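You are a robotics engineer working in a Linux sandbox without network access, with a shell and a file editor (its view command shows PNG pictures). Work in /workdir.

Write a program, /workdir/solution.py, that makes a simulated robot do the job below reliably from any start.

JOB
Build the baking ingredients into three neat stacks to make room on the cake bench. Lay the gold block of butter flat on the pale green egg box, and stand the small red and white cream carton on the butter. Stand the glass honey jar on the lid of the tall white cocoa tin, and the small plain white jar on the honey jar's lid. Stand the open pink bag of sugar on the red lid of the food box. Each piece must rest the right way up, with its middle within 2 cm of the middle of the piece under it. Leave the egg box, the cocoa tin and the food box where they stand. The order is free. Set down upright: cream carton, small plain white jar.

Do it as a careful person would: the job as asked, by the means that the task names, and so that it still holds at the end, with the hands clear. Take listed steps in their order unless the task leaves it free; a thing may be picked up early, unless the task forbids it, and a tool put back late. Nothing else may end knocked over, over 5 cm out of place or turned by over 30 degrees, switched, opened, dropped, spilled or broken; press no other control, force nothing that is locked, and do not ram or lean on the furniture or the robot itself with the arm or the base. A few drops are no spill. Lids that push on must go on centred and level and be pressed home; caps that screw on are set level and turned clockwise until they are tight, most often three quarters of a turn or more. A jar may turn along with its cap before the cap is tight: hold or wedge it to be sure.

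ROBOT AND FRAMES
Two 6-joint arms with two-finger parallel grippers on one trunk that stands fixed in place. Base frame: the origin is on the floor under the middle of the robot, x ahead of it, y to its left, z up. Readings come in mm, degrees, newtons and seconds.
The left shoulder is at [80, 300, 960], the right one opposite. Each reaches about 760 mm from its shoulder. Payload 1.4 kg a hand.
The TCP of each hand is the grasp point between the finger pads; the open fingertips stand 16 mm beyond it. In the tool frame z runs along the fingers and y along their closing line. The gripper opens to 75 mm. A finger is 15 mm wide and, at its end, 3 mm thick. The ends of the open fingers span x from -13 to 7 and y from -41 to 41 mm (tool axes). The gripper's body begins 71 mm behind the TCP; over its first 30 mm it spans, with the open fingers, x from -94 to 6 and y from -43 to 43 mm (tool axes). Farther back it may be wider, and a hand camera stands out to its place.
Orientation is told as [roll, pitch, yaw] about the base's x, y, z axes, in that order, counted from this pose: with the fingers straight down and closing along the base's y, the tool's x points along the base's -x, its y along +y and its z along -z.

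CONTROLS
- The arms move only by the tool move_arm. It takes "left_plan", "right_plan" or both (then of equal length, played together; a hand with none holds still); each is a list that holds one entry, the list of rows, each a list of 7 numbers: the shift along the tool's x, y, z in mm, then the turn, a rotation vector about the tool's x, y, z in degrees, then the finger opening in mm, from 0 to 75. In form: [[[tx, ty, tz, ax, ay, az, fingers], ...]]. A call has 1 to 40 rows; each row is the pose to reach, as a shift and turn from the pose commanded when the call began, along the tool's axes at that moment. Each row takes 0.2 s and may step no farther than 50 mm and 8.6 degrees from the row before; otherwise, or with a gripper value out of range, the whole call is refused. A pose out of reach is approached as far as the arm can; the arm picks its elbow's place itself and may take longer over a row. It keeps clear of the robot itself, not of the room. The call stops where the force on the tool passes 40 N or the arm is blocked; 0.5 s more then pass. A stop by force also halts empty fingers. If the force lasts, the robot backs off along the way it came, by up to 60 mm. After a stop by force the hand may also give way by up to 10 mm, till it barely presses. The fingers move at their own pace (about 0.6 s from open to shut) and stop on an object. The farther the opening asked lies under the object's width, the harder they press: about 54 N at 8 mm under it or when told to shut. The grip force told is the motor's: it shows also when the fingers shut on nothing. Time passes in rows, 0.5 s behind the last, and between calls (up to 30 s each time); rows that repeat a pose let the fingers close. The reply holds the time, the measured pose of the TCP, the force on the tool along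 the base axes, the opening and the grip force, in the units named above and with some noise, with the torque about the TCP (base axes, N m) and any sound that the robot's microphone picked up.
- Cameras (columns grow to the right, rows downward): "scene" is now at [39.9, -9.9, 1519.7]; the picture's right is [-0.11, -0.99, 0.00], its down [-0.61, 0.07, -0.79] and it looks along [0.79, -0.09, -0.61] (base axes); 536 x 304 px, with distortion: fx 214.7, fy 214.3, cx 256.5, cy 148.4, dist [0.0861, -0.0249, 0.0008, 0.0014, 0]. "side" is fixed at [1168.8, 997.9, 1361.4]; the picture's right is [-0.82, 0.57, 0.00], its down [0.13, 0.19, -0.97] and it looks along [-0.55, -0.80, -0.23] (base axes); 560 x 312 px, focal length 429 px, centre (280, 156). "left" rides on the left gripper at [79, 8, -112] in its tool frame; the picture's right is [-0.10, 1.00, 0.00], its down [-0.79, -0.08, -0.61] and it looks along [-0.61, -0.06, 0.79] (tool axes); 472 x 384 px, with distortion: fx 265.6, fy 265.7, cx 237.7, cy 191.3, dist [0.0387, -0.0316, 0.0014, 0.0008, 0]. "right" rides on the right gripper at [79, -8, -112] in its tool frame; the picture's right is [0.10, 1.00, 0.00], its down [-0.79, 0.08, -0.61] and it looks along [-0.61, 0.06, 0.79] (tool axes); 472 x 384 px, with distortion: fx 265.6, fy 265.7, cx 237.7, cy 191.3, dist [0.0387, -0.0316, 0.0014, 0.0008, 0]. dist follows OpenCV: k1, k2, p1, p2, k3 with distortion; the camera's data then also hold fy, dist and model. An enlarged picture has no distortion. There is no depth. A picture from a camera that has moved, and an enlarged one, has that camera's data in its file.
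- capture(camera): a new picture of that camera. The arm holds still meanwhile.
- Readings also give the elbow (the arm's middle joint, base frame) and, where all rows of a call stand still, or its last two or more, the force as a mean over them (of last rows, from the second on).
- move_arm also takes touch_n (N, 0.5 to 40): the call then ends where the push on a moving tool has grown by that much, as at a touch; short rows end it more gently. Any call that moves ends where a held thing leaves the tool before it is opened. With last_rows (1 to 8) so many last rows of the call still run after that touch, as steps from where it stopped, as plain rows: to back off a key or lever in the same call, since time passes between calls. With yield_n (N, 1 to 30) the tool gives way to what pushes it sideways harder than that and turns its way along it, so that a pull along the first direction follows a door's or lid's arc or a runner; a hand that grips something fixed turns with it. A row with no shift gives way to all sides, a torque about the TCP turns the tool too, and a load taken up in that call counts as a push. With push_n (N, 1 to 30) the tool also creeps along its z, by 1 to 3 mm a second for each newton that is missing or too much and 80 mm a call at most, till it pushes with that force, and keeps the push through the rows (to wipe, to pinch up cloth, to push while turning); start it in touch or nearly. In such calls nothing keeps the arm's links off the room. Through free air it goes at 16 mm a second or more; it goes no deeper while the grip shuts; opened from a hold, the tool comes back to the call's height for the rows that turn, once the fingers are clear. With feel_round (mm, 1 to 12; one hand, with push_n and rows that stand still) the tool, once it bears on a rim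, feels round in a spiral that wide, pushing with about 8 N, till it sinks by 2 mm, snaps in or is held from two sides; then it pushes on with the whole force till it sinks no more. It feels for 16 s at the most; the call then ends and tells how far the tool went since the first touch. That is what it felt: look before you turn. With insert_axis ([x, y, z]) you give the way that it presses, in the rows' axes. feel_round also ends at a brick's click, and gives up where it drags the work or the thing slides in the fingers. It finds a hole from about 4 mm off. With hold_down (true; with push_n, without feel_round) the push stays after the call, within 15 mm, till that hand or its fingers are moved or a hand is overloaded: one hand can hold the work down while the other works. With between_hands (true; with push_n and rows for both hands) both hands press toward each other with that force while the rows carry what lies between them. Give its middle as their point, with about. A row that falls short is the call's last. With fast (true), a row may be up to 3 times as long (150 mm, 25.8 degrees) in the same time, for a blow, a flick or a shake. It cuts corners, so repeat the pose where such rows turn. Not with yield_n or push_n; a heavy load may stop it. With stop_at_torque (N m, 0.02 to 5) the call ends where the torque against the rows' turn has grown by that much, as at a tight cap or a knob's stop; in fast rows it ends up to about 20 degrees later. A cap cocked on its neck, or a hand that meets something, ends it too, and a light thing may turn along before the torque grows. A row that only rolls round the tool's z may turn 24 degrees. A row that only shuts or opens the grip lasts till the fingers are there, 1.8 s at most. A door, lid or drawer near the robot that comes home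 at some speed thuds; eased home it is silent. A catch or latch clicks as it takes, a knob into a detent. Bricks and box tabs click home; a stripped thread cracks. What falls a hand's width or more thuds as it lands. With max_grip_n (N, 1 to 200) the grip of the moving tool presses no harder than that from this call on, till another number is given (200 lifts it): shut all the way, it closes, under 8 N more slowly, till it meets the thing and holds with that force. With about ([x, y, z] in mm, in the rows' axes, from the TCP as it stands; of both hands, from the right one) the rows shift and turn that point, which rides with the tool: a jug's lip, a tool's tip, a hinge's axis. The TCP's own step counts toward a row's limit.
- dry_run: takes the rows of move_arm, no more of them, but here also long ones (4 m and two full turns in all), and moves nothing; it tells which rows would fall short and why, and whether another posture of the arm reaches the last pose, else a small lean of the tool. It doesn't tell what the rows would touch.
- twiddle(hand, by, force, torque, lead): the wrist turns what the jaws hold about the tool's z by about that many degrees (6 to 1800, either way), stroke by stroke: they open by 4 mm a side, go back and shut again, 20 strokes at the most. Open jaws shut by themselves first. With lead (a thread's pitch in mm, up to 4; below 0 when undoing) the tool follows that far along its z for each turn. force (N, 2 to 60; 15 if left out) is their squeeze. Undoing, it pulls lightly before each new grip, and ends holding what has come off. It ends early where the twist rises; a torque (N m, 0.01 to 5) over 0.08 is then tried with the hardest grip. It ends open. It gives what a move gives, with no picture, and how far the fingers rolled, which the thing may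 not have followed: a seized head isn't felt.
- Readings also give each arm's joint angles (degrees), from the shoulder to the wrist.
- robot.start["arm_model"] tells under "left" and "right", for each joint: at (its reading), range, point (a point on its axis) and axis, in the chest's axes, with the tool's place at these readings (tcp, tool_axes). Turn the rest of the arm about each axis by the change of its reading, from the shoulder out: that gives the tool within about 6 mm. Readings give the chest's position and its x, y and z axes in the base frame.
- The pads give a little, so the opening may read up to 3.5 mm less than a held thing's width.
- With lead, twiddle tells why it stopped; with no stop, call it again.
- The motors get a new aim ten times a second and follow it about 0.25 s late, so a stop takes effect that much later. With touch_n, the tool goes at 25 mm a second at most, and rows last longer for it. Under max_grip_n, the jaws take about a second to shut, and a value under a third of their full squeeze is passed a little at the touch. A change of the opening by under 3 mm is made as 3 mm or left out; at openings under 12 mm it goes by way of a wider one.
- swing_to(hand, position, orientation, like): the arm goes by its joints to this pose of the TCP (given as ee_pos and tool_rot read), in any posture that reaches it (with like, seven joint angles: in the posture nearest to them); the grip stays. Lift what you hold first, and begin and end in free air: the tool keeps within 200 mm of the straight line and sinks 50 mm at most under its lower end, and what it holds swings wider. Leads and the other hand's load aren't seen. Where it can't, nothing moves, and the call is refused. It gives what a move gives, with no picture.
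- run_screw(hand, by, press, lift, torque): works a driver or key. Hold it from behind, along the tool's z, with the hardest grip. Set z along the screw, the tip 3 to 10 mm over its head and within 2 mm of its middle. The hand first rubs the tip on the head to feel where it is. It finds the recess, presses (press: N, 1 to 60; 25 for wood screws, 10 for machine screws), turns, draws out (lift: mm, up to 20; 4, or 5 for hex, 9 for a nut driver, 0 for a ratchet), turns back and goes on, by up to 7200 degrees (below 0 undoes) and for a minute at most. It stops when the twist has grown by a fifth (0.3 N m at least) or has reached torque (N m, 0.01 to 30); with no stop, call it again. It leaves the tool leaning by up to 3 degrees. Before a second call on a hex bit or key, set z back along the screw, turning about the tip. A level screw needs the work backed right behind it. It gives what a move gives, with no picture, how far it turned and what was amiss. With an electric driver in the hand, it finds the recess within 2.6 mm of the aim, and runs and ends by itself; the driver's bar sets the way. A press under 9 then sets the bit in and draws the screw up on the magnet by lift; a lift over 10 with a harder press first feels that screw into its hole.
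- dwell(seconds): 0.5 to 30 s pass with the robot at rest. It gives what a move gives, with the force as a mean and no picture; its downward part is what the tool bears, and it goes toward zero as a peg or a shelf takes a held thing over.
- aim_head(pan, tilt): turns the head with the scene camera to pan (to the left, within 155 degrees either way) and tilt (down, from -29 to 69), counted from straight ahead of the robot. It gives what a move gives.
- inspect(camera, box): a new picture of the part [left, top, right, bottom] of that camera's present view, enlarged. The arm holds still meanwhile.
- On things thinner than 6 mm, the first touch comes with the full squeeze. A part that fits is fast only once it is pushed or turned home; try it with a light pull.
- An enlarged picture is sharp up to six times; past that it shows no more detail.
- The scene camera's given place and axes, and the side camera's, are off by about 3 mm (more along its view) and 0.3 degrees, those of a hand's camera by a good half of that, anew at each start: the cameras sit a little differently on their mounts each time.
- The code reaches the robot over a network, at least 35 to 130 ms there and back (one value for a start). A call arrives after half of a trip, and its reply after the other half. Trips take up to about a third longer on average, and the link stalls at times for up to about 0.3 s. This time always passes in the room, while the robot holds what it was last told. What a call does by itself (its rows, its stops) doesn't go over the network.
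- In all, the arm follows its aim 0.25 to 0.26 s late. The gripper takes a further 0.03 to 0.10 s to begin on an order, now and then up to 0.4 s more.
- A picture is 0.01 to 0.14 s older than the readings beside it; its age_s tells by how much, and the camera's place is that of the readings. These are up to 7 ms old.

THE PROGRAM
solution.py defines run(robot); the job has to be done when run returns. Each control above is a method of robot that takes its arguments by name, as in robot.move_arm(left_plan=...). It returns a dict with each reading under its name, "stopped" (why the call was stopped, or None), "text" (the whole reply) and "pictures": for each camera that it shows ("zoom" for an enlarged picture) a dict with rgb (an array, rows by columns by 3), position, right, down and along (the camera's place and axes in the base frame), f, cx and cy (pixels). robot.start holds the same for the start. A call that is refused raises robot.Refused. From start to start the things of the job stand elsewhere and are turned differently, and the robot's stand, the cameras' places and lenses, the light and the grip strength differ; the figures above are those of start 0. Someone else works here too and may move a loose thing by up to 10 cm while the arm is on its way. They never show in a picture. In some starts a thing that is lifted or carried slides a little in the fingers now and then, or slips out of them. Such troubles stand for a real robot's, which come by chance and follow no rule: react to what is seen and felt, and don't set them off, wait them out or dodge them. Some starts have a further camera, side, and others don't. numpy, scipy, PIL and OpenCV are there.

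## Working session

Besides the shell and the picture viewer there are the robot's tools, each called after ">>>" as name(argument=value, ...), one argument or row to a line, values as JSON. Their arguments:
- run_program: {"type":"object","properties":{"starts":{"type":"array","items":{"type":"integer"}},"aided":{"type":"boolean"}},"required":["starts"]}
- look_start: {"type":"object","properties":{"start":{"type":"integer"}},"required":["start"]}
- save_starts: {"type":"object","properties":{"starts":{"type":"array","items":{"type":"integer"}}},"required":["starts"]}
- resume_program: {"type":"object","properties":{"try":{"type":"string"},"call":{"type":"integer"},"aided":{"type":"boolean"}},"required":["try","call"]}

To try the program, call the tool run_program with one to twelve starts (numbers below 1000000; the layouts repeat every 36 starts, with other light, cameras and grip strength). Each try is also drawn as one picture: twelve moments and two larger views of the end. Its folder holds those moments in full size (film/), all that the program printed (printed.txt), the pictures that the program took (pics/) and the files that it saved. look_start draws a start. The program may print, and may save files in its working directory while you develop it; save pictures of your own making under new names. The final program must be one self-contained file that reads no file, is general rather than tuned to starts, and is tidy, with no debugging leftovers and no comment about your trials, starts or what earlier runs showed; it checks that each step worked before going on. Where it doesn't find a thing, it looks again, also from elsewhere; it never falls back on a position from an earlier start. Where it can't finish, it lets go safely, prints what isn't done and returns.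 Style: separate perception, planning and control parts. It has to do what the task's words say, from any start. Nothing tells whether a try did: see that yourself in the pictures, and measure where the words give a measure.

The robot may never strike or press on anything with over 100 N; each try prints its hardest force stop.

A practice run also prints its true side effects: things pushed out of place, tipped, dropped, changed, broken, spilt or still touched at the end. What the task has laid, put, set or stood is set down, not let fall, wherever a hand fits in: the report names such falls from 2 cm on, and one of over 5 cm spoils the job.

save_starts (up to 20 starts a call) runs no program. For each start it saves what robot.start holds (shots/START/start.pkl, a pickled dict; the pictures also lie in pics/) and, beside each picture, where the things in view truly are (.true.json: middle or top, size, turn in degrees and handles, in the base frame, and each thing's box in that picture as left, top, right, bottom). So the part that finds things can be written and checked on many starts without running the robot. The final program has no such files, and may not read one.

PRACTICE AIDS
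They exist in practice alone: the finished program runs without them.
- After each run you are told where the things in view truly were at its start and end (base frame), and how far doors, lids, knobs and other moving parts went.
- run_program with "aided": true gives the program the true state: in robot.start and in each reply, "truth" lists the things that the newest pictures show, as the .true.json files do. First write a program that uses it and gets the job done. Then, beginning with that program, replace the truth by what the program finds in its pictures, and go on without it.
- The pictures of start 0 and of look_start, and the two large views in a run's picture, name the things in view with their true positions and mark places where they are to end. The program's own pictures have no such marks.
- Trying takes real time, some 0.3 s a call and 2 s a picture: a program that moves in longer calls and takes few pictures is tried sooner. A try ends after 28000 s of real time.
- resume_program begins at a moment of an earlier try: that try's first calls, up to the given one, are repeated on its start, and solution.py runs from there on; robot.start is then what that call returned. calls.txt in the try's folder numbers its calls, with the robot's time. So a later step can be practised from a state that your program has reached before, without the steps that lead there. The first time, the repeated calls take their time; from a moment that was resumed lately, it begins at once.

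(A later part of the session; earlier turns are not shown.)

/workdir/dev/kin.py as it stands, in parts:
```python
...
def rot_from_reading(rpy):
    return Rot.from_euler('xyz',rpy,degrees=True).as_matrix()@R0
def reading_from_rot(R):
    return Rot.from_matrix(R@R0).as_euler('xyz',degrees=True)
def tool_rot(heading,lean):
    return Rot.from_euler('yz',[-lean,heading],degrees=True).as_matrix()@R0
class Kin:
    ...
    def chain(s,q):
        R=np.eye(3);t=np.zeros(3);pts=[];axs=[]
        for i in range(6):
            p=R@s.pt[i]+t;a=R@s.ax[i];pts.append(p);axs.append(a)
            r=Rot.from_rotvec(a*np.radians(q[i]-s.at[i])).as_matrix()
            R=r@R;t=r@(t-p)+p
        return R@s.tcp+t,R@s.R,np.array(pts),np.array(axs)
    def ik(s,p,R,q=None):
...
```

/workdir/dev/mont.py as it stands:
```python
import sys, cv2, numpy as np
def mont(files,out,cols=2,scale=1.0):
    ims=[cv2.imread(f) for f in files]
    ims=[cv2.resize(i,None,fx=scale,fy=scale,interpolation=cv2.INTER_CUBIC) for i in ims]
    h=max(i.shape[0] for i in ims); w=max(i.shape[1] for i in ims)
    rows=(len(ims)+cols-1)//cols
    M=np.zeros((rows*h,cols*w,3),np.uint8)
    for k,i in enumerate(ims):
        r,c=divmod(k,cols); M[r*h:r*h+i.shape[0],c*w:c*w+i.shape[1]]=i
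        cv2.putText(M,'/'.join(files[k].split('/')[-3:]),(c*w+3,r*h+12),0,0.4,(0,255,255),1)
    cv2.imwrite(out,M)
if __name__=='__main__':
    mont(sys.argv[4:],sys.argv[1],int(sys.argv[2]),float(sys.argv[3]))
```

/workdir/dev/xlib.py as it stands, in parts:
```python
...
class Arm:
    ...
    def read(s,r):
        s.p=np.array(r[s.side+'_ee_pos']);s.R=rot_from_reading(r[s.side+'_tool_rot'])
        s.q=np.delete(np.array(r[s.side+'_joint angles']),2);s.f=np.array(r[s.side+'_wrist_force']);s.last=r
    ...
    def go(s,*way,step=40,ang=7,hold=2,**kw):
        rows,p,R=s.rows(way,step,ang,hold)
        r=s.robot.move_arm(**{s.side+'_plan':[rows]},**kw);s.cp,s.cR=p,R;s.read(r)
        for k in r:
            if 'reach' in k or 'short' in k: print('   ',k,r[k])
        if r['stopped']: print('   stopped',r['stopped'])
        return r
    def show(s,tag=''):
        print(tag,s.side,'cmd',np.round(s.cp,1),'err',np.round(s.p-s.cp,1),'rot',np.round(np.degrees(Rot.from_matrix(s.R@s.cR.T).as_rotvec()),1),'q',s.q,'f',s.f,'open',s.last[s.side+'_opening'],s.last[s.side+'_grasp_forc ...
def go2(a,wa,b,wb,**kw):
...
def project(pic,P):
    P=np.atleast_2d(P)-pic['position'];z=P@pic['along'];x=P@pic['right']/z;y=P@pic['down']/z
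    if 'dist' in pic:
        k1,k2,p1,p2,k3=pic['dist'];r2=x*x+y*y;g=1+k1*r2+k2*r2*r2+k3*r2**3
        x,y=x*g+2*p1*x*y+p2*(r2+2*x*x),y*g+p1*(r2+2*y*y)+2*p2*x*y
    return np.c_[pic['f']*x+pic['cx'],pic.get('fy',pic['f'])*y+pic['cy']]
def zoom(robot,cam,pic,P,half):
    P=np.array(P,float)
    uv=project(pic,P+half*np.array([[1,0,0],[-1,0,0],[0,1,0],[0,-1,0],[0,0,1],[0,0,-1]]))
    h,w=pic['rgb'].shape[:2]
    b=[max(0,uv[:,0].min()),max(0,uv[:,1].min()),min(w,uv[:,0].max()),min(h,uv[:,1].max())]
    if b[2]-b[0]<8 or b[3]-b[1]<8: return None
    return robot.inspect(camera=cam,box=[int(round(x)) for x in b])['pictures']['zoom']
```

```bash
cd /workdir; cat > dev/calib1.py <<'E'
import sys; sys.path.insert(0,'/workdir/dev')
from xlib import *
import cv2
def rays(pic,uv):
    K=np.array([[pic['f'],0,pic['cx']],[0,pic.get('fy',pic['f']),pic['cy']],[0,0,1]])
    n=cv2.undistortPoints(np.array(uv,float).reshape(-1,1,2),K,np.array(pic.get('dist',np.zeros(5)))).reshape(-1,2)
    return n
def axes(pic): return np.array([pic['right'],pic['down'],pic['along']]).T
X0,Y0,RES=380,-620,1.0
NX,NY=700,1050
gx,gy=np.meshgrid(X0+RES*np.arange(NX),Y0+RES*np.arange(NY),indexing='ij')
G=np.c_[gx.ravel(),gy.ravel(),np.full(gx.size,910.)]
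def ortho(pic):
    uv=project(pic,G).reshape(NX,NY,2).astype(np.float32)
    P=G-pic['position'];z=P@pic['along']
    ok=(z>1)&(np.abs(P@pic['right'])<1.1*z)&(np.abs(P@pic['down'])<1.1*z)
    uv[~ok.reshape(NX,NY)]=-10
    g=cv2.cvtColor(pic['rgb'],cv2.COLOR_RGB2GRAY).astype(np.float32)
    im=cv2.remap(g,uv[...,0],uv[...,1],cv2.INTER_LINEAR)
    h,w=g.shape
    m=(uv[...,0]>2)&(uv[...,0]<w-3)&(uv[...,1]>2)&(uv[...,1]<h-3)
    return im,m
def hp(im,m):
    m=m.astype(np.float32)
    def b(s): return cv2.GaussianBlur(im*m,(0,0),s)/np.maximum(cv2.GaussianBlur(m,(0,0),s),1e-3)
    return (b(1.2)-b(7))*m
def solve(pic,ref,rm):
    pic=dict(pic)
    for it,S in enumerate((70,12,5)):
        im,m=ortho(pic);h=hp(im,m);P=[];U=[];r=20
        for i in range(r+2,NX-r-2,20):
            for j in range(r+2,NY-r-2,20):
                if not m[i-r:i+r+1,j-r:j+r+1].all(): continue
                d=np.linalg.norm(G.reshape(NX,NY,3)[i,j]-pic['position'])
                if d>2.8*(pic['position'][2]-910): continue
                i0,j0=max(0,i-r-S),max(0,j-r-S)
                w=ref[i0:i+r+S+1,j0:j+r+S+1]
                c=cv2.matchTemplate(w,h[i-r:i+r+1,j-r:j+r+1],cv2.TM_CCOEFF_NORMED)
                _,mx,_,(b,a)=cv2.minMaxLoc(c)
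                if mx<0.45 or a in(0,c.shape[0]-1) or b in (0,c.shape[1]-1): continue
                da=0.5*(c[a-1,b]-c[a+1,b])/(c[a-1,b]-2*c[a,b]+c[a+1,b]-1e-9);db=0.5*(c[a,b-1]-c[a,b+1])/(c[a,b-1]-2*c[a,b]+c[a,b+1]-1e-9)
                P.append([X0+RES*(i0+a+da+r),Y0+RES*(j0+b+db+r),910]);U.append([X0+RES*i,Y0+RES*j,910])
        if len(P)<12: return None
        P=np.array(P);U=np.array(U)-pic['position'];A=axes(pic);U=U@A;U=U[:,:2]/U[:,2:]
        H,inl=cv2.findHomography(P[:,:2],U,cv2.RANSAC,(2.5 if it==0 else 1.0)/265)
        if H is None: return None
        inl=inl.ravel()>0
        if inl.sum()<10: return None
        rv=cv2.Rodrigues(A.T)[0];tv=(-A.T@pic['position']).reshape(3,1)
        ok,rv,tv=cv2.solvePnP(P[inl],U[inl],np.eye(3),None,rv,tv,True)
        A=cv2.Rodrigues(rv)[0].T;pic['position']=(-A@tv).ravel();pic['right'],pic['down'],pic['along']=A.T
    pic['n']=inl.sum();pic['P']=P[inl];pic['U']=U[inl]
    e=(P[inl]-pic['position'])@A;pic['rms']=265*np.sqrt(np.mean((e[:,:2]/e[:,2:]-U[inl])**2))
    return pic
if __name__=='__main__':
  for run in sys.argv[1:]:
    d=pickle.load(open(f'runs/{run}/data.pkl','rb'))
    acc=np.zeros((NX,NY),np.float32);w=acc.copy();raw=acc.copy()
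    for t in d['tiles']:
        im,m=ortho(t);acc+=hp(im,m);w+=m;raw+=im*m
    ref=acc/np.maximum(w,1);cv2.imwrite('tmp/ortho.png',raw/np.maximum(w,1))
    for h in d['hand']:
        s=solve(h['pic'],ref,w>0);h['true']=s
        if s is None: print(h['side'],'none');continue
        D=axes(s)@axes(h['pic']).T
        tcp=s['position']+D@(h['p']-h['pic']['position'])
        h['tp']=tcp;h['tR']=D@h['R']
    for side in('left','right'):
      for h in d['hand']:
        if h['side']==side and h['true']:
            s=h['true'];D=h['tR']@h['R'].T
            print(side[0],s['n'],'%.2f'%s['rms'],'dtcp',np.round(h['tp']-h['p'],1),'rot',np.round(np.degrees(Rot.from_matrix(D).as_rotvec()),1),'q',np.round(h['q']).astype(int))
    for h in d['hand']:
        h['pic'].pop('rgb')
        if h['true']: h['true'].pop('rgb')
    d.pop('tiles')
    pickle.dump(d,open(f'runs/{run}/cal.pkl','wb'))
E
python3 dev/calib1.py 004_start5;  python3 dev/calib1.py 004_start8 > tmp/o.txt; sed -n '1~4p' tmp/o.txt; python3 dev/mont.py tmp/m.png 3 1 $(ls runs/004_start5/pics/*_{left,right}.png | sed -n '3~7p' | head -6)
```

```text
left none
left none
left none
l 84 0.22 dtcp [-9.8 -9.3  5.7] rot [-2.5 -2.6  1. ] q [ 18 -21  86  78 108   5]
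l 105 0.23 dtcp [-12.8  -8.8   8.2] rot [-2.2 -1.5  1.1] q [29 -5 73 65 86  7]
l 15 0.73 dtcp [-81.9 -10.3  12.5] rot [ 3.8 -4.8  1.5] q [ 32 -17  83  68 104   9]
l 113 0.28 dtcp [-7.9 -8.3  5.7] rot [-1.8 -2.2  1.4] q [14 -9 85 79 84  0]
l 16 0.56 dtcp [  2.5 -12.1  -6.3] rot [ 4.2 -0.7 -0.7] q [ -9   4  82  60  56 -60]
l 119 0.25 dtcp [-7.9 -4.   7.3] rot [-1.4 -2.3  1.4] q [-2 -9 78 80 73 -3]
l 52 0.46 dtcp [-19.1  19.9 -38.1] rot [-3.2 -0.6  0.7] q [ 16 -11  64  80  75  10]
l 103 0.26 dtcp [-8.8 -6.7  7.5] rot [-1.9 -2.1  1. ] q [  8 -21  96  68  80   6]
l 32 0.20 dtcp [-8.  -3.9  7. ] rot [-1.1 -3.   1.2] q [-18  -2  89  50  80  -5]
l 25 0.21 dtcp [-27.2  11.6 -46.6] rot [-2.  -2.2  2. ] q [ 12 -14  78  78  87  -3]
l 25 0.38 dtcp [-16.8  13.7 -49.1] rot [-1.8 -2.2  1.2] q [ 10   6  78  46 104  -1]
l 60 0.17 dtcp [-8.5 -9.   3.9] rot [-2.3 -2.2  1.2] q [ 22  23  50  69 101  -3]
l 23 0.26 dtcp [-10.9  -8.  -34.6] rot [-1.7 -2.9  1.4] q [  6 -26 106  54  80 -35]
l 16 0.30 dtcp [-20.9   0.2 -31. ] rot [-0.9 -3.5  1.7] q [  2  -1  81  62  51 -18]
l 32 0.31 dtcp [-7.8 -8.8  8.2] rot [-2.4 -1.8  0.5] q [ 26 -17  98  54 116   6]
l 32 0.46 dtcp [-41.7  17.7 -31.9] rot [-1.7 -2.   1.4] q [ 10 -22  80  70  99 -16]
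l 30 0.15 dtcp [-8.5 -0.4  7.2] rot [-1.1 -2.3  1.3] q [-11  33  39  72  73 -42]
l 109 0.22 dtcp [-9.3 -2.6  6.7] rot [-1.3 -2.8  1.1] q [-14 -25  95  73  76 -43]
l 31 0.19 dtcp [-10.2  -4.    8. ] rot [-1.1 -2.7  0.8] q [-19 -14  98  43  74 -32]
r 24 0.32 dtcp [ 1.6 -0.5  0.8] rot [ 0.7 -2.2  0.4] q [ 25  -7  66  73  75 -14]
r 139 0.24 dtcp [-9.3  1.3  7.9] rot [ 0.  -2.3  0.2] q [21 19 51 69 94  3]
r 201 0.27 dtcp [-5.6 -6.7  4.8] rot [-1.1 -2.2  0.1] q [-12   1  79  73  76 -26]
r 148 0.32 dtcp [-7.2 -0.   6.7] rot [ 0.3 -2.4  0.1] q [ 28 -14  89  73  92  27]
r 62 0.19 dtcp [-6.9 -0.5  6.6] rot [-0.4 -2.5  0. ] q [ 15  25  52  64  65 -36]
r 41 0.28 dtcp [-12.1   3.    5.5] rot [ 1.1 -2.   0. ] q [ 57 -12  94  65 136  24]
r 144 0.30 dtcp [-8.  -3.7  9.6] rot [-0.5 -2.1 -0.1] q [ 3  5 80 43 89 22]
r 118 0.15 dtcp [-8.5 -7.   7.3] rot [-1.4 -2.3 -0.1] q [-19   0  66  72  59 -46]
r 33 0.24 dtcp [-3.  -0.2  9.2] rot [-1.8 -2.1 -0.4] q [ -8  19  50  79  51 -60]
r 241 0.30 dtcp [-8.6 -2.8  7.9] rot [ 0.  -2.4 -0.1] q [17  0 60 77 97  9]
r 122 0.24 dtcp [-7.6 -5.5  7.9] rot [-1.2 -2.4 -0. ] q [-11  -6  81  67  65 -48]
r 74 0.24 dtcp [-10.7  -8.4   6.9] rot [-1.4 -2.2 -0.1] q [-24  -7  84  60  57 -45]
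r 255 0.26 dtcp [-7.8 -7.1  7.6] rot [-0.9 -2.3 -0.1] q [-7 -8 73 80 76 -4]
r 172 0.29 dtcp [-7.1 -5.2  7.2] rot [-0.7 -2.4 -0.1] q [  2 -16  86  74  76 -10]
r 198 0.29 dtcp [-9.4 -2.1  8. ] rot [ 0.2 -2.4 -0.1] q [20 -2 60 78 99  3]
r 327 0.26 dtcp [-7.6 -4.6  7.5] rot [-0.5 -2.2  0.2] q [ 0  8 56 77 96 20]
r 86 0.14 dtcp [-7.1 -5.9  7.6] rot [-1.6 -2.1 -0. ] q [-21  10  71  62  52 -61]
r 19 0.16 dtcp [-10.4 -15.6 -18.6] rot [-1.8 -2.1  0.2] q [  2  -9  89  66  56 -41]
r 248 0.28 dtcp [-6.1 -3.4  6.5] rot [-0.6 -2.4  0.3] q [  2  -9  81  79  91 -22]
r 100 0.32 dtcp [-8.2 -4.5 11.2] rot [-0.5 -1.9  0.1] q [ -3 -13 102  38  92  17]
r 187 0.23 dtcp [-9.1 -2.5  8.7] rot [ 0.2 -2.2 -0.1] q [ 19  18  44  69 114   5]
r 37 0.29 dtcp [-6.3  0.5  9.5] rot [-0.6 -2.1 -0.3] q [  8  -4  94  42  88 -12]
right none
right none
l 103 0.24 dtcp [-0.8  2.6 -4.5] rot [ 1.5 -1.3 -1.4] q [30 -6 74 64 86  7]
l 29 0.54 dtcp [  0.7  -8.4 -13.8] rot [-0.4 -1.6 -1.8] q [ -9   4  82  61  56 -60]
l 51 0.17 dtcp [-0.8  1.9 -3.5] rot [ 1.1 -0.1 -1.8] q [-18  -2  89  50  80  -5]
l 75 0.28 dtcp [-0.5 -1.1 -3. ] rot [ 1.4 -0.9 -1.6] q [  7 -26 106  54  80 -35]
l 32 0.30 dtcp [-2.5  1.4 -5.4] rot [ 0.4 -1.  -1.3] q [-11  33  40  71  73 -42]
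r 11 0.89 dtcp [-72.2 -28.8  19.7] rot [1.9 1.2 2.5] q [22 19 50 69 94  2]
r 179 0.24 dtcp [ -3.4   3.6 -18.5] rot [-1.3  5.2  1.1] q [ 3  5 80 42 88 21]
r 17 0.42 dtcp [ -5.3  38.7 -19.5] rot [-1.9  2.1 -0.7] q [-24  -7  84  61  57 -45]
r 465 0.25 dtcp [ -5.5   4.5 -13.8] rot [-0.5  5.4  1.5] q [ 0  7 56 77 96 20][ WARN:0@0.651] global loadsave.cpp:1063 imwrite_ Unsupported depth image for selected encoder is fallbacked to CV_8U.
[ WARN:0@0.516] global loadsave.cpp:1063 imwrite_ Unsupported depth image for selected encoder is fallbacked to CV_8U.
```

View /workdir/tmp/m.png

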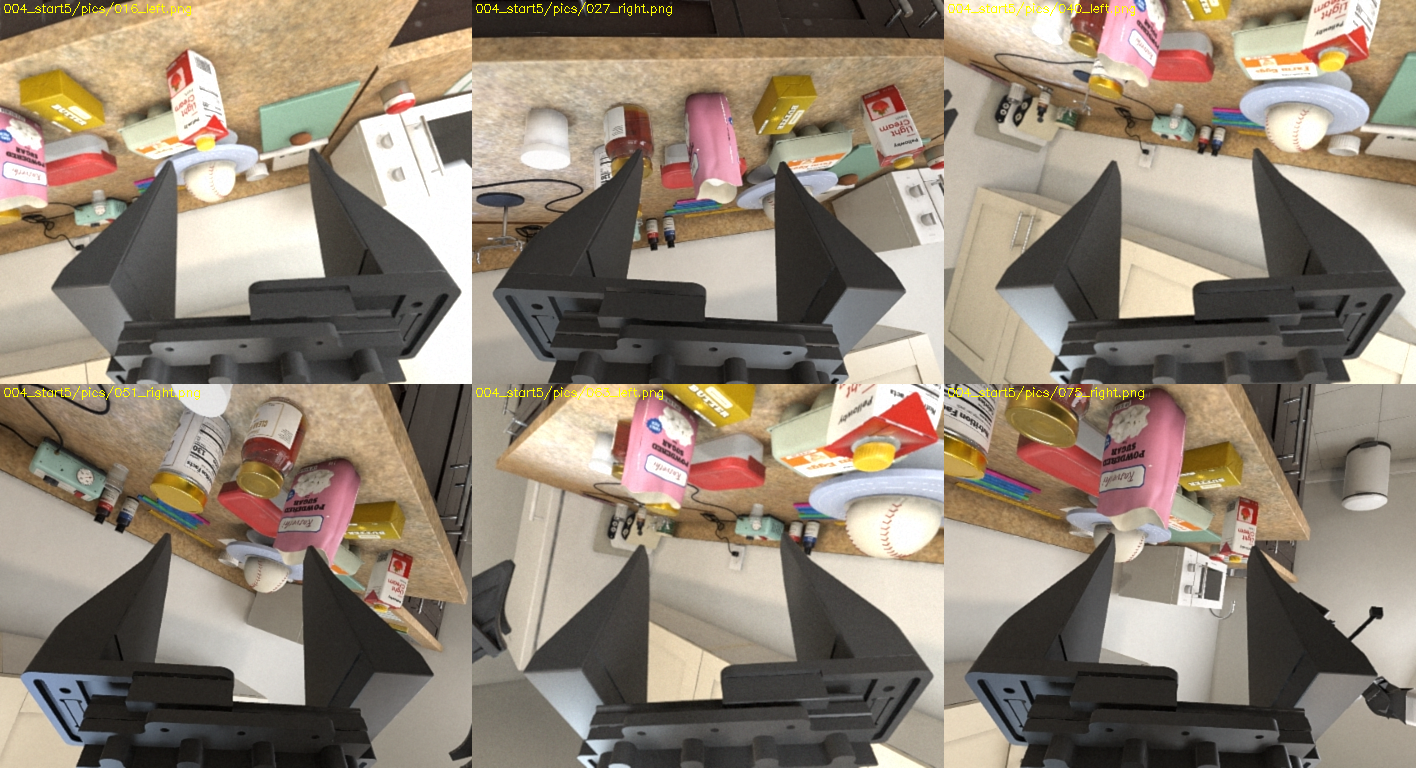

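```bash
cd /workdir; cat > dev/calib2.py <<'E'
import sys; sys.path.insert(0,'/workdir/dev')
from xlib import *
from scipy.optimize import least_squares
np.set_printoptions(linewidth=200,suppress=True,precision=2)
def axes(pic): return np.array([pic['right'],pic['down'],pic['along']]).T
for run in sys.argv[1:]:
    d=pickle.load(open(f'runs/{run}/cal.pkl','rb'))
    for side in('left','right'):
        k=Kin(d['start']['arm_model'][side],np.array(d['start']['chest position']))
        allh=[h for h in d['hand'] if h['side']==side]
        print('fk check',np.abs([k.chain(h['q'])[0]-h['p'] for h in allh]).max(0))
        for i,h in enumerate(allh): h['dq']=h['q']-allh[i-1]['q']
        H=[h for h in allh if h['true'] and h['true']['n']>55]
        def res(x,prior=True):
            out=[]
            for h in H:
                p0,R0_,_,_=k.chain(h['q']);p,R,_,_=k.chain(h['q']+x[:6])
                cp=R0_.T@(h['pic']['position']-p0);cR=R0_.T@axes(h['pic'])
                P=p+R@(cp+x[6:9]);A=R@Rot.from_rotvec(np.radians(x[9:12])).as_matrix()@cR
                S=Rot.from_rotvec(np.radians(x[15:18])).as_matrix();c=np.array([550,0,910])
                P=S@(P-c)+c+x[12:15];A=S@A
                out.append(np.r_[P-h['true']['position'],5*np.degrees(Rot.from_matrix(A@axes(h['true']).T).as_rotvec())])
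            out=np.array(out)
            return np.r_[out.ravel(),x[:6]/2,x[6:9]/1.5,x[9:12]/.2,x[12:15]/5,x[15:18]/.3] if prior else out
        x=least_squares(res,np.zeros(18)).x
        print(run,side,len(H),'joint',x[:6],'mount',x[6:12],'scene',x[12:])
        r=res(x,False);r[:,3:]/=5
        print('rms',r.std(0))
        if '-v' in os.environ.get('V',''):
            for h,e in zip(H,r): print(e,h['q'].round(),np.sign(h['dq']))
E
V=-v python3 dev/calib2.py 004_start5; python3 dev/calib2.py 004_start8
```

```text
fk check [0.35 0.47 0.75]
004_start5 left 7 joint [ 0.1   0.95 -1.62 -1.4  -0.77  1.85] mount [ 0.4  -1.36 -0.87 -0.13 -0.09  0.03] scene [-13.93   0.56   0.45   0.02  -0.55   0.24]
rms [0.57 0.43 0.52 0.15 0.05 0.14]
[ 0.38  0.07 -0.08  0.19 -0.    0.11] [ 18. -21.  86.  78. 108.   5.] [ 1. -1. -1.  1.  1.  1.]
[ 0.92  0.39 -0.65 -0.31  0.02 -0.25] [29. -5. 73. 65. 86.  7.] [ 1.  1. -1. -1. -1.  1.]
[ 0.03  0.26 -0.32 -0.    0.02  0.07] [14. -9. 85. 79. 84.  0.] [-1.  1.  1.  1. -1. -1.]
[-0.09 -0.6  -0.64  0.03  0.07 -0.13] [-2. -9. 78. 80. 73. -3.] [ 1. -1. -1.  1.  1.  1.]
[ 0.29 -0.46  0.46  0.04  0.02  0.17] [  8. -21.  96.  68.  80.   6.] [-1. -1.  1. -1.  1. -1.]
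[-1.1   0.63  0.73 -0.1  -0.06 -0.11] [ 22.  23.  50.  69. 101.  -3.] [ 1.  1. -1.  1. -1. -1.]
[ 0.12 -0.31  0.47  0.1   0.1   0.06] [-14. -25.  95.  73.  76. -43.] [-1. -1.  1.  1.  1. -1.]
fk check [0.46 0.44 0.63]
004_start5 right 17 joint [ 0.39  0.65 -1.23 -1.44  0.64 -0.33] mount [-0.96  0.09 -0.09  0.09  0.2  -0.  ] scene [-14.4   -4.4    2.72   0.14  -0.43  -0.13]
rms [0.76 0.63 0.65 0.1  0.11 0.12]
[ 0.84 -1.75 -0.25  0.07 -0.07 -0.15] [21. 19. 51. 69. 94.  3.] [-1.  1. -1. -1.  1.  1.]
[-0.38  0.23  1.   -0.02  0.07  0.07] [-12.   1.  79.  73.  76. -26.] [-1. -1.  1.  1. -1. -1.]
[-0.16 -0.51  0.26  0.07  0.02  0.08] [ 28. -14.  89.  73.  92.  27.] [ 1. -1.  1. -1.  1.  1.]
[-0.86 -0.38  0.13  0.27 -0.16 -0.04] [ 15.  25.  52.  64.  65. -36.] [-1.  1. -1. -1. -1. -1.]
[ 0.08  0.05 -0.03  0.04 -0.14  0.  ] [ 3.  5. 80. 43. 89. 22.] [-1.  1. -1. -1. -1. -1.]
[-0.2   0.18  0.36  0.01  0.1   0.  ] [-19.   0.  66.  72.  59. -46.] [-1. -1. -1.  1. -1. -1.]
[ 0.09  0.62  0.11 -0.05  0.08  0.06] [17.  0. 60. 77. 97.  9.] [ 1. -1.  1. -1.  1.  1.]
[ 0.05 -0.3  -0.16  0.11  0.04 -0.01] [-11.  -6.  81.  67.  65. -48.] [-1. -1.  1. -1. -1. -1.]
[ 2.37  0.79  1.51 -0.11  0.14  0.04] [-24.  -7.  84.  60.  57. -45.] [-1. -1.  1. -1. -1.  1.]
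[ 0.38  0.74 -0.95 -0.    0.1   0.2 ] [-7. -8. 73. 80. 76. -4.] [ 1. -1. -1.  1.  1.  1.]
[ 0.19  0.22 -0.02  0.08  0.05  0.23] [  2. -16.  86.  74.  76. -10.] [ 1. -1.  1. -1.  1. -1.]
[ 0.46  0.16  0.36 -0.08  0.11  0.08] [20. -2. 60. 78. 99.  3.] [ 1.  1. -1.  1.  1.  1.]
[-0.33  0.25 -0.22 -0.05  0.06 -0.12] [ 0.  8. 56. 77. 96. 20.] [-1.  1. -1. -1. -1.  1.]
[-0.89 -0.63 -0.7   0.13 -0.12 -0.04] [-21.  10.  71.  62.  52. -61.] [-1.  1.  1. -1. -1. -1.]
[-0.42 -0.34  0.14 -0.07  0.08 -0.18] [  2.  -9.  81.  79.  91. -22.] [-1.  1. -1.  1.  1.  1.]
[ 0.36 -0.05 -1.42 -0.13 -0.26 -0.19] [ -3. -13. 102.  38.  92.  17.] [-1. -1.  1. -1.  1.  1.]
[-1.01  0.89 -0.22 -0.07 -0.08 -0.05] [ 19.  18.  44.  69. 114.   5.] [ 1.  1. -1.  1.  1. -1.]
fk check [0.5  0.6  0.64]
004_start8 left 13 joint [ 0.17  0.11 -0.24  0.37 -0.03 -2.13] mount [-1.78  0.46  0.44 -0.13 -0.23 -0.  ] scene [-1.17  0.92 -3.32 -0.03 -0.25 -0.01]
rms [0.41 0.61 0.6  0.08 0.06 0.08]
fk check [0.45 0.47 0.52]
004_start8 right 11 joint [-0.04  0.18  1.03  4.36 -0.21 -1.5 ] mount [-0.59  1.26 -0.92  0.16 -0.12 -0.06] scene [12.89  5.35  1.63  0.29 -0.29  0.08]
rms [0.54 0.54 0.89 0.09 0.1  0.13]
```

```bash
cd /workdir; cat > solution.py <<'E'
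import sys; sys.path.insert(0,'/workdir/dev')
from xlib import *
def run(robot):
    sys.stdout=open('log.txt','w')
    L,R=Arm(robot,'left'),Arm(robot,'right')
    go2(L,[(L.cp+[-30,0,100],tool_rot(0,0)),([250,420,1080],tool_rot(20,30))],R,[(R.cp+[-30,0,100],tool_rot(0,0)),([250,-380,1080],tool_rot(-20,30))])
    data={'start':robot.start,'tiles':[],'hand':[],'shape':[],'touch':[]}
    sc=robot.start['pictures']['scene']
    for x in (520,700,880):
        for y in (-660,-440,-220,0,220,400):
            z=zoom(robot,'scene',sc,[x,y,910],110)
            if z: data['tiles'].append(z)
    rng=np.random.default_rng(2)
    gx,gy=np.meshgrid(np.arange(440,950,25),np.arange(-750,400,25));G=np.c_[gx.ravel(),gy.ravel(),np.full(gx.size,910)]
    G=G[(G[:,1]<-390)|((G[:,0]<520)&(G[:,1]>0))|((G[:,0]>750)&(G[:,1]<0))]
    cam={}
    for a in (L,R):
        pic=robot.start['pictures'][a.side];R0_=rot_from_reading(robot.start[a.side+'_tool_rot'])
        cam[a.side]=(R0_.T@(pic['position']-robot.start[a.side+'_ee_pos']),R0_.T@np.array([pic['right'],pic['down'],pic['along']]).T)
    def rnd(a,sg,lean):
        best=None
        n=0
        while n<5:
            p=np.array([rng.uniform(300,700),sg*rng.uniform(130,560),rng.uniform(1130,1230)])
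            Rr=tool_rot(-sg*rng.uniform(-25,40),lean+rng.uniform(-8,8))@Rot.from_euler('z',rng.uniform(-1,1)*min(115,lean*1.6),degrees=True).as_matrix()
            q,e=a.kin.ik(p+[0,0,10],Rr,a.q)
            if not(e<0.2 and q[2]>22 and q[3]<83 and abs(q[5])<113 and 25<q[4]<155): continue
            c=p+Rr@cam[a.side][0];U=(G-c)@(Rr@cam[a.side][1])
            if c[2]<1110: continue
            s=((U[:,2]>0)&(np.abs(U[:,0])<.85*U[:,2])&(U[:,1]<-.12*U[:,2])&(U[:,1]>-.7*U[:,2])&(np.linalg.norm(U,axis=1)<2.6*(c[2]-910))).sum()
            n+=1
            if best is None or s>best[0]: best=(s,p,Rr)
        return best[1:]
    def legs(a,t):
        return [t]
    for i,lean in enumerate([20,20,25,25,30,35,40,45,50,55,60,60,65,70,75,75,80,80,85,85,88,88,60,40,20]):
        tl,tr=rnd(L,1,lean),rnd(R,-1,lean)
        def mid(a,t):
            h=np.degrees(np.arctan2(t[0][1]-np.sign(t[0][1])*300,t[0][0]-60))
            return ((a.cp+t[0])/2*[1,1,0]+[0,0,1200],tool_rot(h,max(45,lean)))
        go2(L,[mid(L,tl)],R,[mid(R,tr)])
        go2(L,[tl],R,[tr]);L.show(i);R.show(i)
        for a in (L,R):
            pic=robot.capture(camera=a.side)['pictures'][a.side]
            data['hand'].append(dict(side=a.side,q=a.q,p=a.p,R=a.R,cp=a.cp,cR=a.cR,f=a.f,pic=pic))
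    side=robot.start['pictures']['side']
    go2(L,[([450,300,1200],tool_rot(0,60))],R,[([420,-500,1150],tool_rot(-25,60))])
    for (p,Rr) in [([520,130,1250],tool_rot(-37,88)),([500,560,1250],tool_rot(34,90))]:
        L.go((p,Rr));L.show('shape')
        for c,pc in (('side',side),('scene',sc)):
            z=zoom(robot,c,pc,L.p+L.R@[0,0,-110],135)
            data['shape'].append(dict(q=L.q,p=L.p,R=L.R,pic=z))
    for lean in (60,75,88):
        R.go(([640,-540,1060],tool_rot(-22,lean)));R.show('pre')
        for i in range(40):
            r=R.go((R.cp-[0,0,4 if R.cp[2]<1030 else 15],R.cR),hold=2);R.show('probe')
            data['touch'].append(dict(lean=lean,q=R.q,p=R.p,R=R.R,cp=R.cp,cR=R.cR,f=R.f))
            if R.p[2]-R.cp[2]>14 or R.cp[2]<925 or r['stopped']: break
        zoom(robot,'side',side,R.p+R.R@[0,0,-90],135)
        R.go((R.cp*[1,1,0]+[0,0,1060],R.cR))
    pickle.dump(data,open('data.pkl','wb'));sys.stdout.flush()
E
```

```text
(no output)
```

>>> run_program(
  starts=[5,8],
)

```text
start 5: the simulator could not run this start; take another

start 8: the simulator could not run this start; take another
```

```bash
cd /workdir; ls runs runs/005*; tail -3 runs/005_start5/calls.txt runs/005_start5/printed.txt runs/005_start5/log.txt | cut -c1-300
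```

```text
runs:
003_start0
004_start5
004_start8
005_start5
005_start8

runs/005_start5:
log.txt
pics
printed.txt
solution.py

runs/005_start8:
log.txt
pics
printed.txt
solution.pytail: option used in invalid context -- 3
```

```bash
cd /workdir; for f in runs/005_start5/printed.txt runs/005_start5/log.txt runs/005_start8/log.txt; do echo == $f; tail -n 4 $f | cut -c1-300; done; ls -la --time-style=full-iso runs/005_start5 ; ls -l --time-style=full-iso runs/005_start5/pics | tail -n 4; ps aux | grep -i python | head
```

```text
== runs/005_start5/printed.txt
== runs/005_start5/log.txt
== runs/005_start8/log.txt
total 20
drwxr-xr-x 4 agent agent 4096 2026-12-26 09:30:40.901819459 +0000 .
drwxr-xr-x 7 agent agent 4096 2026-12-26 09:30:40.189819433 +0000 ..
drwxr-xr-x 2 agent agent 4096 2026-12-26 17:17:20.666842827 +0000 .link
-rw-r--r-- 1 agent agent    0 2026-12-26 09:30:40.901819459 +0000 log.txt
drwxr-xr-x 2 agent agent 4096 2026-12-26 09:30:54.399132378 +0000 pics
-rw-r--r-- 1 agent agent    0 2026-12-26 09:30:40.664400417 +0000 printed.txt
-rw-r--r-- 1 agent agent 3471 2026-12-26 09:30:40.195567535 +0000 solution.py
-rw-r--r-- 1 agent agent    197 1970-01-01 00:00:00.000000000 +0000 017_zoom.json
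-rw-r--r-- 1 agent agent 199639 1970-01-01 00:00:00.000000000 +0000 017_zoom.png
-rw-r--r-- 1 agent agent    197 1970-01-01 00:00:00.000000000 +0000 018_zoom.json
-rw-r--r-- 1 agent agent 196264 1970-01-01 00:00:00.000000000 +0000 018_zoom.png
agent     1406  0.0  0.0   4320  2728 ?        S    17:17   0:00 grep -i python
```

```bash
cd /workdir; cat >> dev/xlib.py <<'E'
def watchdog(seconds):
    import threading, faulthandler
    def bark():
        faulthandler.dump_traceback(open('watchdog.txt','w')); sys.stdout.flush(); os._exit(3)
    t=threading.Timer(seconds,bark);t.daemon=True;t.start()
E
cat > dev/mock.py <<'E'
import sys,os; sys.path.insert(0,'/workdir/dev'); sys.path.insert(0,'/workdir')
from xlib import *
class Mock:
    class Refused(Exception): pass
    def __init__(s,n):
        s.start=pickle.load(open(f'/workdir/shots/{n}/start.pkl','rb'));s.r=dict(s.start);s.t=0;s.n=0
        s.k={a:Kin(s.start['arm_model'][a],np.array(s.start['chest position'])) for a in('left','right')}
        s.c={a:(np.array(s.r[a+'_ee_pos']),rot_from_reading(s.r[a+'_tool_rot'])) for a in s.k}
        s.q={a:s.k[a].at for a in s.k}
    def move_arm(s,**kw):
        s.n+=1
        for a in s.k:
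            if a+'_plan' in kw:
                rows=kw[a+'_plan'][0];assert len(rows)<=40,len(rows);p0,R0_=s.c[a];s.t+=.2*len(rows)
                for row in rows:
                    p=p0+R0_@row[:3];R=R0_@Rot.from_rotvec(np.radians(row[3:6])).as_matrix()
                    s.q[a],e=s.k[a].ik(p,R,s.q[a])
                    if e>2: print('mock short',a,p.round(),e,file=sys.stderr)
                s.c[a]=(p,R);s.r[a+'_ee_pos']=list(p);s.r[a+'_tool_rot']=list(reading_from_rot(R));s.r[a+'_joint angles']=list(np.insert(s.q[a],2,0))
        return dict(s.r)
    def capture(s,camera): s.n+=1; return {'pictures':{camera:s.start['pictures'][camera]}}
    def inspect(s,camera,box): s.n+=1; return {'pictures':{'zoom':s.start['pictures'][camera]}}
    def dwell(s,seconds): return dict(s.r)
if __name__=='__main__':
    import solution; os.chdir('/workdir/tmp'); m=Mock(int(sys.argv[1])); t=time.time(); solution.run(m); print('mock done',m.n,m.t,time.time()-t,file=sys.stderr)
E
python3 - <<'E'
s=open('/workdir/solution.py').read()
s=s.replace("    sys.stdout=open('log.txt','w')","    sys.stdout=open('log.txt','w',buffering=1);watchdog(700)")
s=s.replace("""        while n<5:
""","""        for attempt in range(120):
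            if n>=5: break
""").replace("rng.uniform(1130,1230)","min(1130,1040+2*lean)+rng.uniform(0,90)").replace("        return best[1:]","        return best[1:] if best else (a.cp,a.cR)")
s=s.replace("+[0,0,1200],tool_rot(h,max(45,lean)))","+[0,0,1160],tool_rot(h,max(50,lean)))")
s=s.replace("[20,20,25,25,30,35,40,45,50,55,60,60,65,70,75,75,80,80,85,85,88,88,60,40,20]","[20,25,30,35,45,55,60,65,70,75,80,85,88,88,70,50,30,20]")
open('/workdir/solution.py','w').write(s)
E
timeout 300 python3 dev/mock.py 5 2>&1 | tail -n 20
```

```text
/workdir/dev/xlib.py:27: UserWarning: Gimbal lock detected. Setting third angle to zero since it is not possible to uniquely determine all angles.
  r=s.robot.move_arm(**{s.side+'_plan':[rows]},**kw);s.cp,s.cR=p,R;s.read(r)
mock done 184 254.39999999999964 13.112661600112915
```

>>> run_program(
  starts=[5,8],
)

```text
start 5: the program ran to its end; ended at 212 s after 158 calls; force stops 0; side effects: none; picture: runs/006_start5/film.png
truly, at the start (base frame, mm): butter pack middle [505.0, 24.0, 930.0], turned 0.0 degrees; egg box middle [635.0, 135.0, 945.0], turned -81.0 degrees; light cream carton middle [518.0, 219.0, 976.0], turned 123.0 degrees; honey jar middle [534.0, -218.0, 958.0], turned 8.0 degrees; lid middle [652.0, -257.0, 1030.0], turned 19.0 degrees; small jar middle [530.0, -330.0, 943.0], turned -90.0 degrees; lid middle [534.0, -218.0, 1002.0], turned 8.0 degrees; bag of sugar middle [527.0, -98.0, 979.0], turned 0.0 degrees; lid middle [660.0, -90.0, 969.0], turned -90.0 degrees; jar lid middle [530.0, -330.0, 973.0], turned -90.0 degrees; lid middle [518.0, 219.0, 1041.0], turned 123.0 degrees; cocoa tin middle [652.0, -257.0, 973.0], turned 19.0 degrees; top tool unit drawer middle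 [662.0, -335.0, 780.0], slid to 0.0 (shut 0.0, open 475.0); food box middle [660.0, -90.0, 940.0], turned -90.0 degrees; left tin cupboard door middle [464.0, 414.0, 511.0], turned to 0.0 degrees (shut 0.0, open 108.0); second tool unit drawer middle [662.0, -335.0, 636.0], slid to 0.0 (shut 0.0, open 475.0)
truly, at the end (base frame, mm): butter pack middle [505.0, 24.0, 930.0], turned 0.0 degrees; egg box middle [635.0, 135.0, 945.0], turned -81.0 degrees; light cream carton middle [518.0, 219.0, 976.0], turned 123.0 degrees; honey jar middle [534.0, -218.0, 958.0], turned 8.0 degrees; lid middle [652.0, -257.0, 1030.0], turned 19.0 degrees; small jar middle [530.0, -330.0, 943.0], turned -90.0 degrees; lid middle [534.0, -218.0, 1002.0], turned 8.0 degrees; bag of sugar middle [527.0, -98.0, 979.0], turned 0.0 degrees; lid middle [660.0, -90.0, 969.0], turned -90.0 degrees; airbrush stand middle [835.0, -545.0, 982.0], turned -90.0 degrees; air hose middle [820.0, -604.0, 914.0]; jar lid middle [530.0, -330.0, 973.0], turned -90.0 degrees; cocoa tin middle [652.0, -257.0, 973.0], turned 19.0 degrees; top tool unit drawer middle [662.0, -335.0, 780.0], slid to 0.0 (shut 0.0, open 475.0); lid middle [518.0, 219.0, 1041.0], turned 123.0 degrees; fondant strip middle [916.0, -814.0, 912.0], its own corners [[1086.0, -532.0, 912.0], [727.0, -1085.0, 912.0], [746.0, -1097.0, 912.0], [1105.0, -544.0, 912.0]], 100% lying open
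truly, parts that move: top tool unit drawer slides from 0 (shut) to 475 (open) mm: 0 at the start, 0 to 0 on the way, 0 at the end; left tin cupboard door turns from 0 (shut) to 108 (open) degrees: 0 at the start, 0 to 0 on the way, 0 at the end; second tool unit drawer slides from 0 (shut) to 475 (open) mm: 0 at the start, 0 to 0 on the way, 0 at the end; turntable plate turns from 0 (shut) to 360 (open) degrees: 0 at the start, 0 to 0 on the way, 0 at the end; dial turns from 0 (shut) to 355 (open) degrees: 0 at the start, 0 to 0 on the way, 0 at the end

start 8: the program ran to its end; ended at 197 s after 148 calls; force stops 0; side effects: none; picture: runs/006_start8/film.png
truly, at the start (base frame, mm): butter pack middle [467.0, 22.0, 930.0], turned 0.0 degrees; egg box middle [620.0, 160.0, 945.0], turned -90.0 degrees; light cream carton middle [503.0, 256.0, 976.0], turned -19.0 degrees; honey jar middle [481.0, -178.0, 958.0], turned 6.0 degrees; lid middle [643.0, -266.0, 1030.0], turned 165.0 degrees; small jar middle [530.0, -280.0, 943.0], turned -90.0 degrees; lid middle [481.0, -178.0, 1002.0], turned 6.0 degrees; bag of sugar middle [507.0, -56.0, 979.0], turned 0.0 degrees; lid middle [660.0, -40.0, 969.0], turned -90.0 degrees; jar lid middle [530.0, -280.0, 973.0], turned -90.0 degrees; lid middle [503.0, 256.0, 1041.0], turned -20.0 degrees; cocoa tin middle [643.0, -266.0, 973.0], turned 165.0 degrees; top tool unit drawer middle [662.0, -285.0, 780.0], slid to 0.0 (shut 0.0, open 475.0); right tin cupboard door middle [464.0, 166.0, 511.0], turned to 0.0 degrees (shut 0.0, open 108.0); second tool unit drawer middle [662.0, -285.0, 636.0], slid to 0.0 (shut 0.0, open 475.0); left tin cupboard door middle [464.0, 464.0, 511.0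], turned to 0.0 degrees (shut 0.0, open 108.0)
truly, at the end (base frame, mm): butter pack middle [467.0, 22.0, 930.0], turned 0.0 degrees; egg box middle [620.0, 160.0, 945.0], turned -90.0 degrees; light cream carton middle [503.0, 256.0, 976.0], turned -19.0 degrees; honey jar middle [481.0, -178.0, 958.0], turned 6.0 degrees; lid middle [643.0, -266.0, 1030.0], turned 165.0 degrees; small jar middle [530.0, -280.0, 943.0], turned -90.0 degrees; lid middle [481.0, -178.0, 1002.0], turned 6.0 degrees; bag of sugar middle [507.0, -56.0, 979.0], turned 0.0 degrees; lid middle [660.0, -40.0, 969.0], turned -90.0 degrees; air hose middle [820.0, -554.0, 914.0]; airbrush stand middle [835.0, -495.0, 982.0], turned -90.0 degrees; cocoa tin middle [643.0, -266.0, 973.0], turned 165.0 degrees; jar lid middle [530.0, -280.0, 973.0], turned -90.0 degrees; top tool unit drawer middle [662.0, -285.0, 780.0], slid to 0.0 (shut 0.0, open 475.0); fondant strip middle [916.0, -764.0, 912.0], its own corners [[1086.0, -482.0, 912.0], [727.0, -1035.0, 912.0], [746.0, -1047.0, 912.0], [1105.0, -494.0, 912.0]], 100% lying open; lid middle [503.0, 256.0, 1041.0], turned -20.0 degrees
truly, parts that move: top tool unit drawer slides from 0 (shut) to 475 (open) mm: 0 at the start, 0 to 0 on the way, 0 at the end; right tin cupboard door turns from 0 (shut) to 108 (open) degrees: 0 at the start, 0 to 0 on the way, 0 at the end; second tool unit drawer slides from 0 (shut) to 475 (open) mm: 0 at the start, 0 to 0 on the way, 0 at the end; left tin cupboard door turns from 0 (shut) to 108 (open) degrees: 0 at the start, 0 to 0 on the way, 0 at the end; turntable plate turns from 0 (shut) to 360 (open) degrees: 0 at the start, 0 to 0 on the way, 0 at the end; dial turns from 0 (shut) to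 355 (open) degrees: 0 at the start, 0 to 0 on the way, 0 at the end
```

```bash
cd /workdir; sed -i 's/X0,Y0,RES=380,-620,1.0/X0,Y0,RES=380,-820,1.0/; s/NX,NY=700,1050/NX,NY=650,1300/' dev/calib1.py; (timeout 500 python3 dev/calib1.py 006_start5 >tmp/o5.txt 2>&1 &  timeout 500 python3 dev/calib1.py 006_start8 > tmp/o8.txt 2>&1; wait); V=-v timeout 100 python3 dev/calib2.py 006_start5 | cut -c1-150 | grep -v "^\[" ; V=-v timeout 100 python3 dev/calib2.py 006_start8 | cut -c1-150; python3 dev/mont.py tmp/m.png 2 1.4 $(ls runs/006_start5/pics/*zoom.png | tail -n 7 | head -n 6)
```

```text
fk check [0.37 0.54 0.9 ]
006_start5 left 12 joint [ 0.02  0.5  -0.07 -2.25 -0.82  1.9 ] mount [-0.2  -1.4  -0.65  0.01 -0.12  0.03] scene [-13.31   1.02   5.47   0.07  -0.76  
rms [0.5  0.66 0.64 0.12 0.09 0.12]
fk check [0.63 0.54 0.89]
006_start5 right 17 joint [ 0.22  0.4  -0.7  -1.65  0.57 -0.32] mount [-0.39 -0.53 -0.71  0.03  0.02  0.02] scene [-12.96  -4.1    2.47   0.08  -0.32 
rms [0.37 0.5  0.48 0.09 0.09 0.1 ]
fk check [0.6  0.57 0.54]
006_start8 left 12 joint [ 0.29  0.29  0.2   0.17  0.11 -2.  ] mount [-2.92  0.28  1.22 -0.09 -0.23  0.  ] scene [-1.71  1.41  1.37 -0.11 -0.63 -0.02]
rms [0.74 0.82 0.81 0.13 0.07 0.11]
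[ 1.16 -1.87 -0.38  0.17 -0.07 -0.06] [-10.  16.  63.  78.  88.  20.] [-1.  1. -1.  1.  1.  1.]
[ 0.26 -0.87 -0.43  0.05  0.04  0.01] [ 25. -10.  86.  73.  92. -29.] [ 1. -1.  1. -1.  1. -1.]
[ 0.61 -0.13 -0.37 -0.07  0.04  0.19] [ 2.  0. 76. 78. 89. 11.] [-1.  1. -1.  1. -1.  1.]
[ 0.04 -0.2  -0.45 -0.11  0.04  0.1 ] [ 0. -5. 80. 79. 79. -9.] [-1. -1.  1.  1. -1. -1.]
[-1.24 -0.21  1.27  0.06 -0.12 -0.07] [ 35.  12.  51.  78. 106. -53.] [ 1.  1. -1. -1.  1. -1.]
[-0.91  0.85  1.35  0.05  0.05 -0.14] [ 43. -12.  82.  80. 129.  13.] [ 1. -1.  1.  1.  1.  1.]
[ 0.3   0.6  -0.97 -0.1   0.08  0.03] [  4. -31. 100.  55.  73.  61.] [-1. -1.  1. -1. -1.  1.]
[ 0.98  1.42 -0.92 -0.14 -0.01  0.02] [ 11. -17. 112.  18.  76. -84.] [ 1.  1.  1. -1.  1. -1.]
[-0.95  0.68  0.83  0.3   0.11  0.01] [-48. -32. 127.   6.  53. -72.] [-1.  1. -1.  1. -1.  1.]
[ 0.37 -0.2  -0.63 -0.08  0.05 -0.15] [ -4. -16.  78.  78.  73.  33.] [ 1. -1. -1.  1.  1. -1.]
[-0.52 -0.16 -0.24 -0.01  0.02 -0.12] [27. -8. 80. 80. 91. 46.] [1. 1. 1. 1. 1. 1.]
[-0.01  0.04  0.91 -0.15  0.12  0.18] [ 22.   6.  75.  75.  84. -15.] [-1.  1. -1. -1. -1. -1.]
fk check [0.5  0.54 0.55]
006_start8 right 16 joint [-0.33  0.28  0.59  4.93 -0.31 -1.6 ] mount [ 0.15  0.86 -0.07 -0.04 -0.18 -0.05] scene [14.63  6.56  1.58  0.23 -0.36  0.07
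rms [0.5  0.53 0.89 0.13 0.1  0.1 ]
[-0.66  0.23 -0.84  0.09  0.09  0.12] [-12.  -4.  83.  76.  88. -13.] [ 1. -1.  1.  1. -1. -1.]
[-0.17 -0.23 -0.68  0.07  0.11 -0.1 ] [-8.  4. 77. 67. 91. 35.] [ 1.  1. -1. -1.  1.  1.]
[ 0.2   0.11 -0.59  0.02  0.08 -0.1 ] [-28.  -1.  70.  75.  80.   6.] [-1. -1. -1.  1. -1. -1.]
[ 0.2  -0.1  -0.26  0.07  0.04 -0.15] [-29.  11.  59.  77.  64.  14.] [-1.  1. -1.  1. -1.  1.]
[ 0.2  -0.27 -0.47  0.13  0.03  0.02] [-33. -12.  91.  60.  74. -88.] [-1. -1.  1. -1.  1. -1.]
[ 0.21  0.16  1.08 -0.03  0.01  0.02] [ -25.    2.   70.   57.   68. -104.] [ 1.  1. -1. -1. -1. -1.]
[-1.39  0.33  1.49 -0.36 -0.13  0.04] [-38.   0.  78.  50.  57. -49.] [-1. -1.  1. -1. -1.  1.]
[ 0.26  0.44 -0.08  0.06  0.05  0.1 ] [-24. -11. 101.  26.  91. 100.] [ 1. -1.  1. -1.  1.  1.]
[-0.16 -1.05  0.27  0.16  0.03 -0.06] [-27. -30. 120.  17.  78.  66.] [-1. -1.  1. -1. -1. -1.]
[-0.15 -0.9   2.46 -0.13  0.03  0.08] [ -23.    4.   88.   19.   50. -110.] [-1.  1.  1. -1.  1. -1.]
[-0.05 -0.93 -0.4   0.11  0.19 -0.01] [  -7.  -55.  149.    0.  102. -112.] [ 1. -1.  1. -1.  1. -1.]
[ 0.17  0.38 -0.69 -0.07 -0.24  0.06] [ -4.  15.  94. -10. 106. -99.] [ 1.  1. -1. -1.  1.  1.]
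[-0.55  0.74 -0.52  0.17  0.16 -0.02] [ 34. -18. 122.  -3. 147. -69.] [ 1. -1.  1.  1.  1.  1.]
[ 0.6  -0.19 -0.4   0.08  0.07 -0.15] [-21.  -9.  78.  69.  86.  27.] [-1. -1. -1.  1.  1.  1.]
[ 0.83  0.53 -0.01  0.1   0.06  0.16] [-12.  14.  56.  76.  86. -24.] [ 1.  1. -1.  1. -1. -1.]
[-0.13  0.48 -0.44 -0.11  0.01  0.11] [-12.  17.  60.  75.  94.  -4.] [-1.  1.  1. -1.  1.  1.]
```

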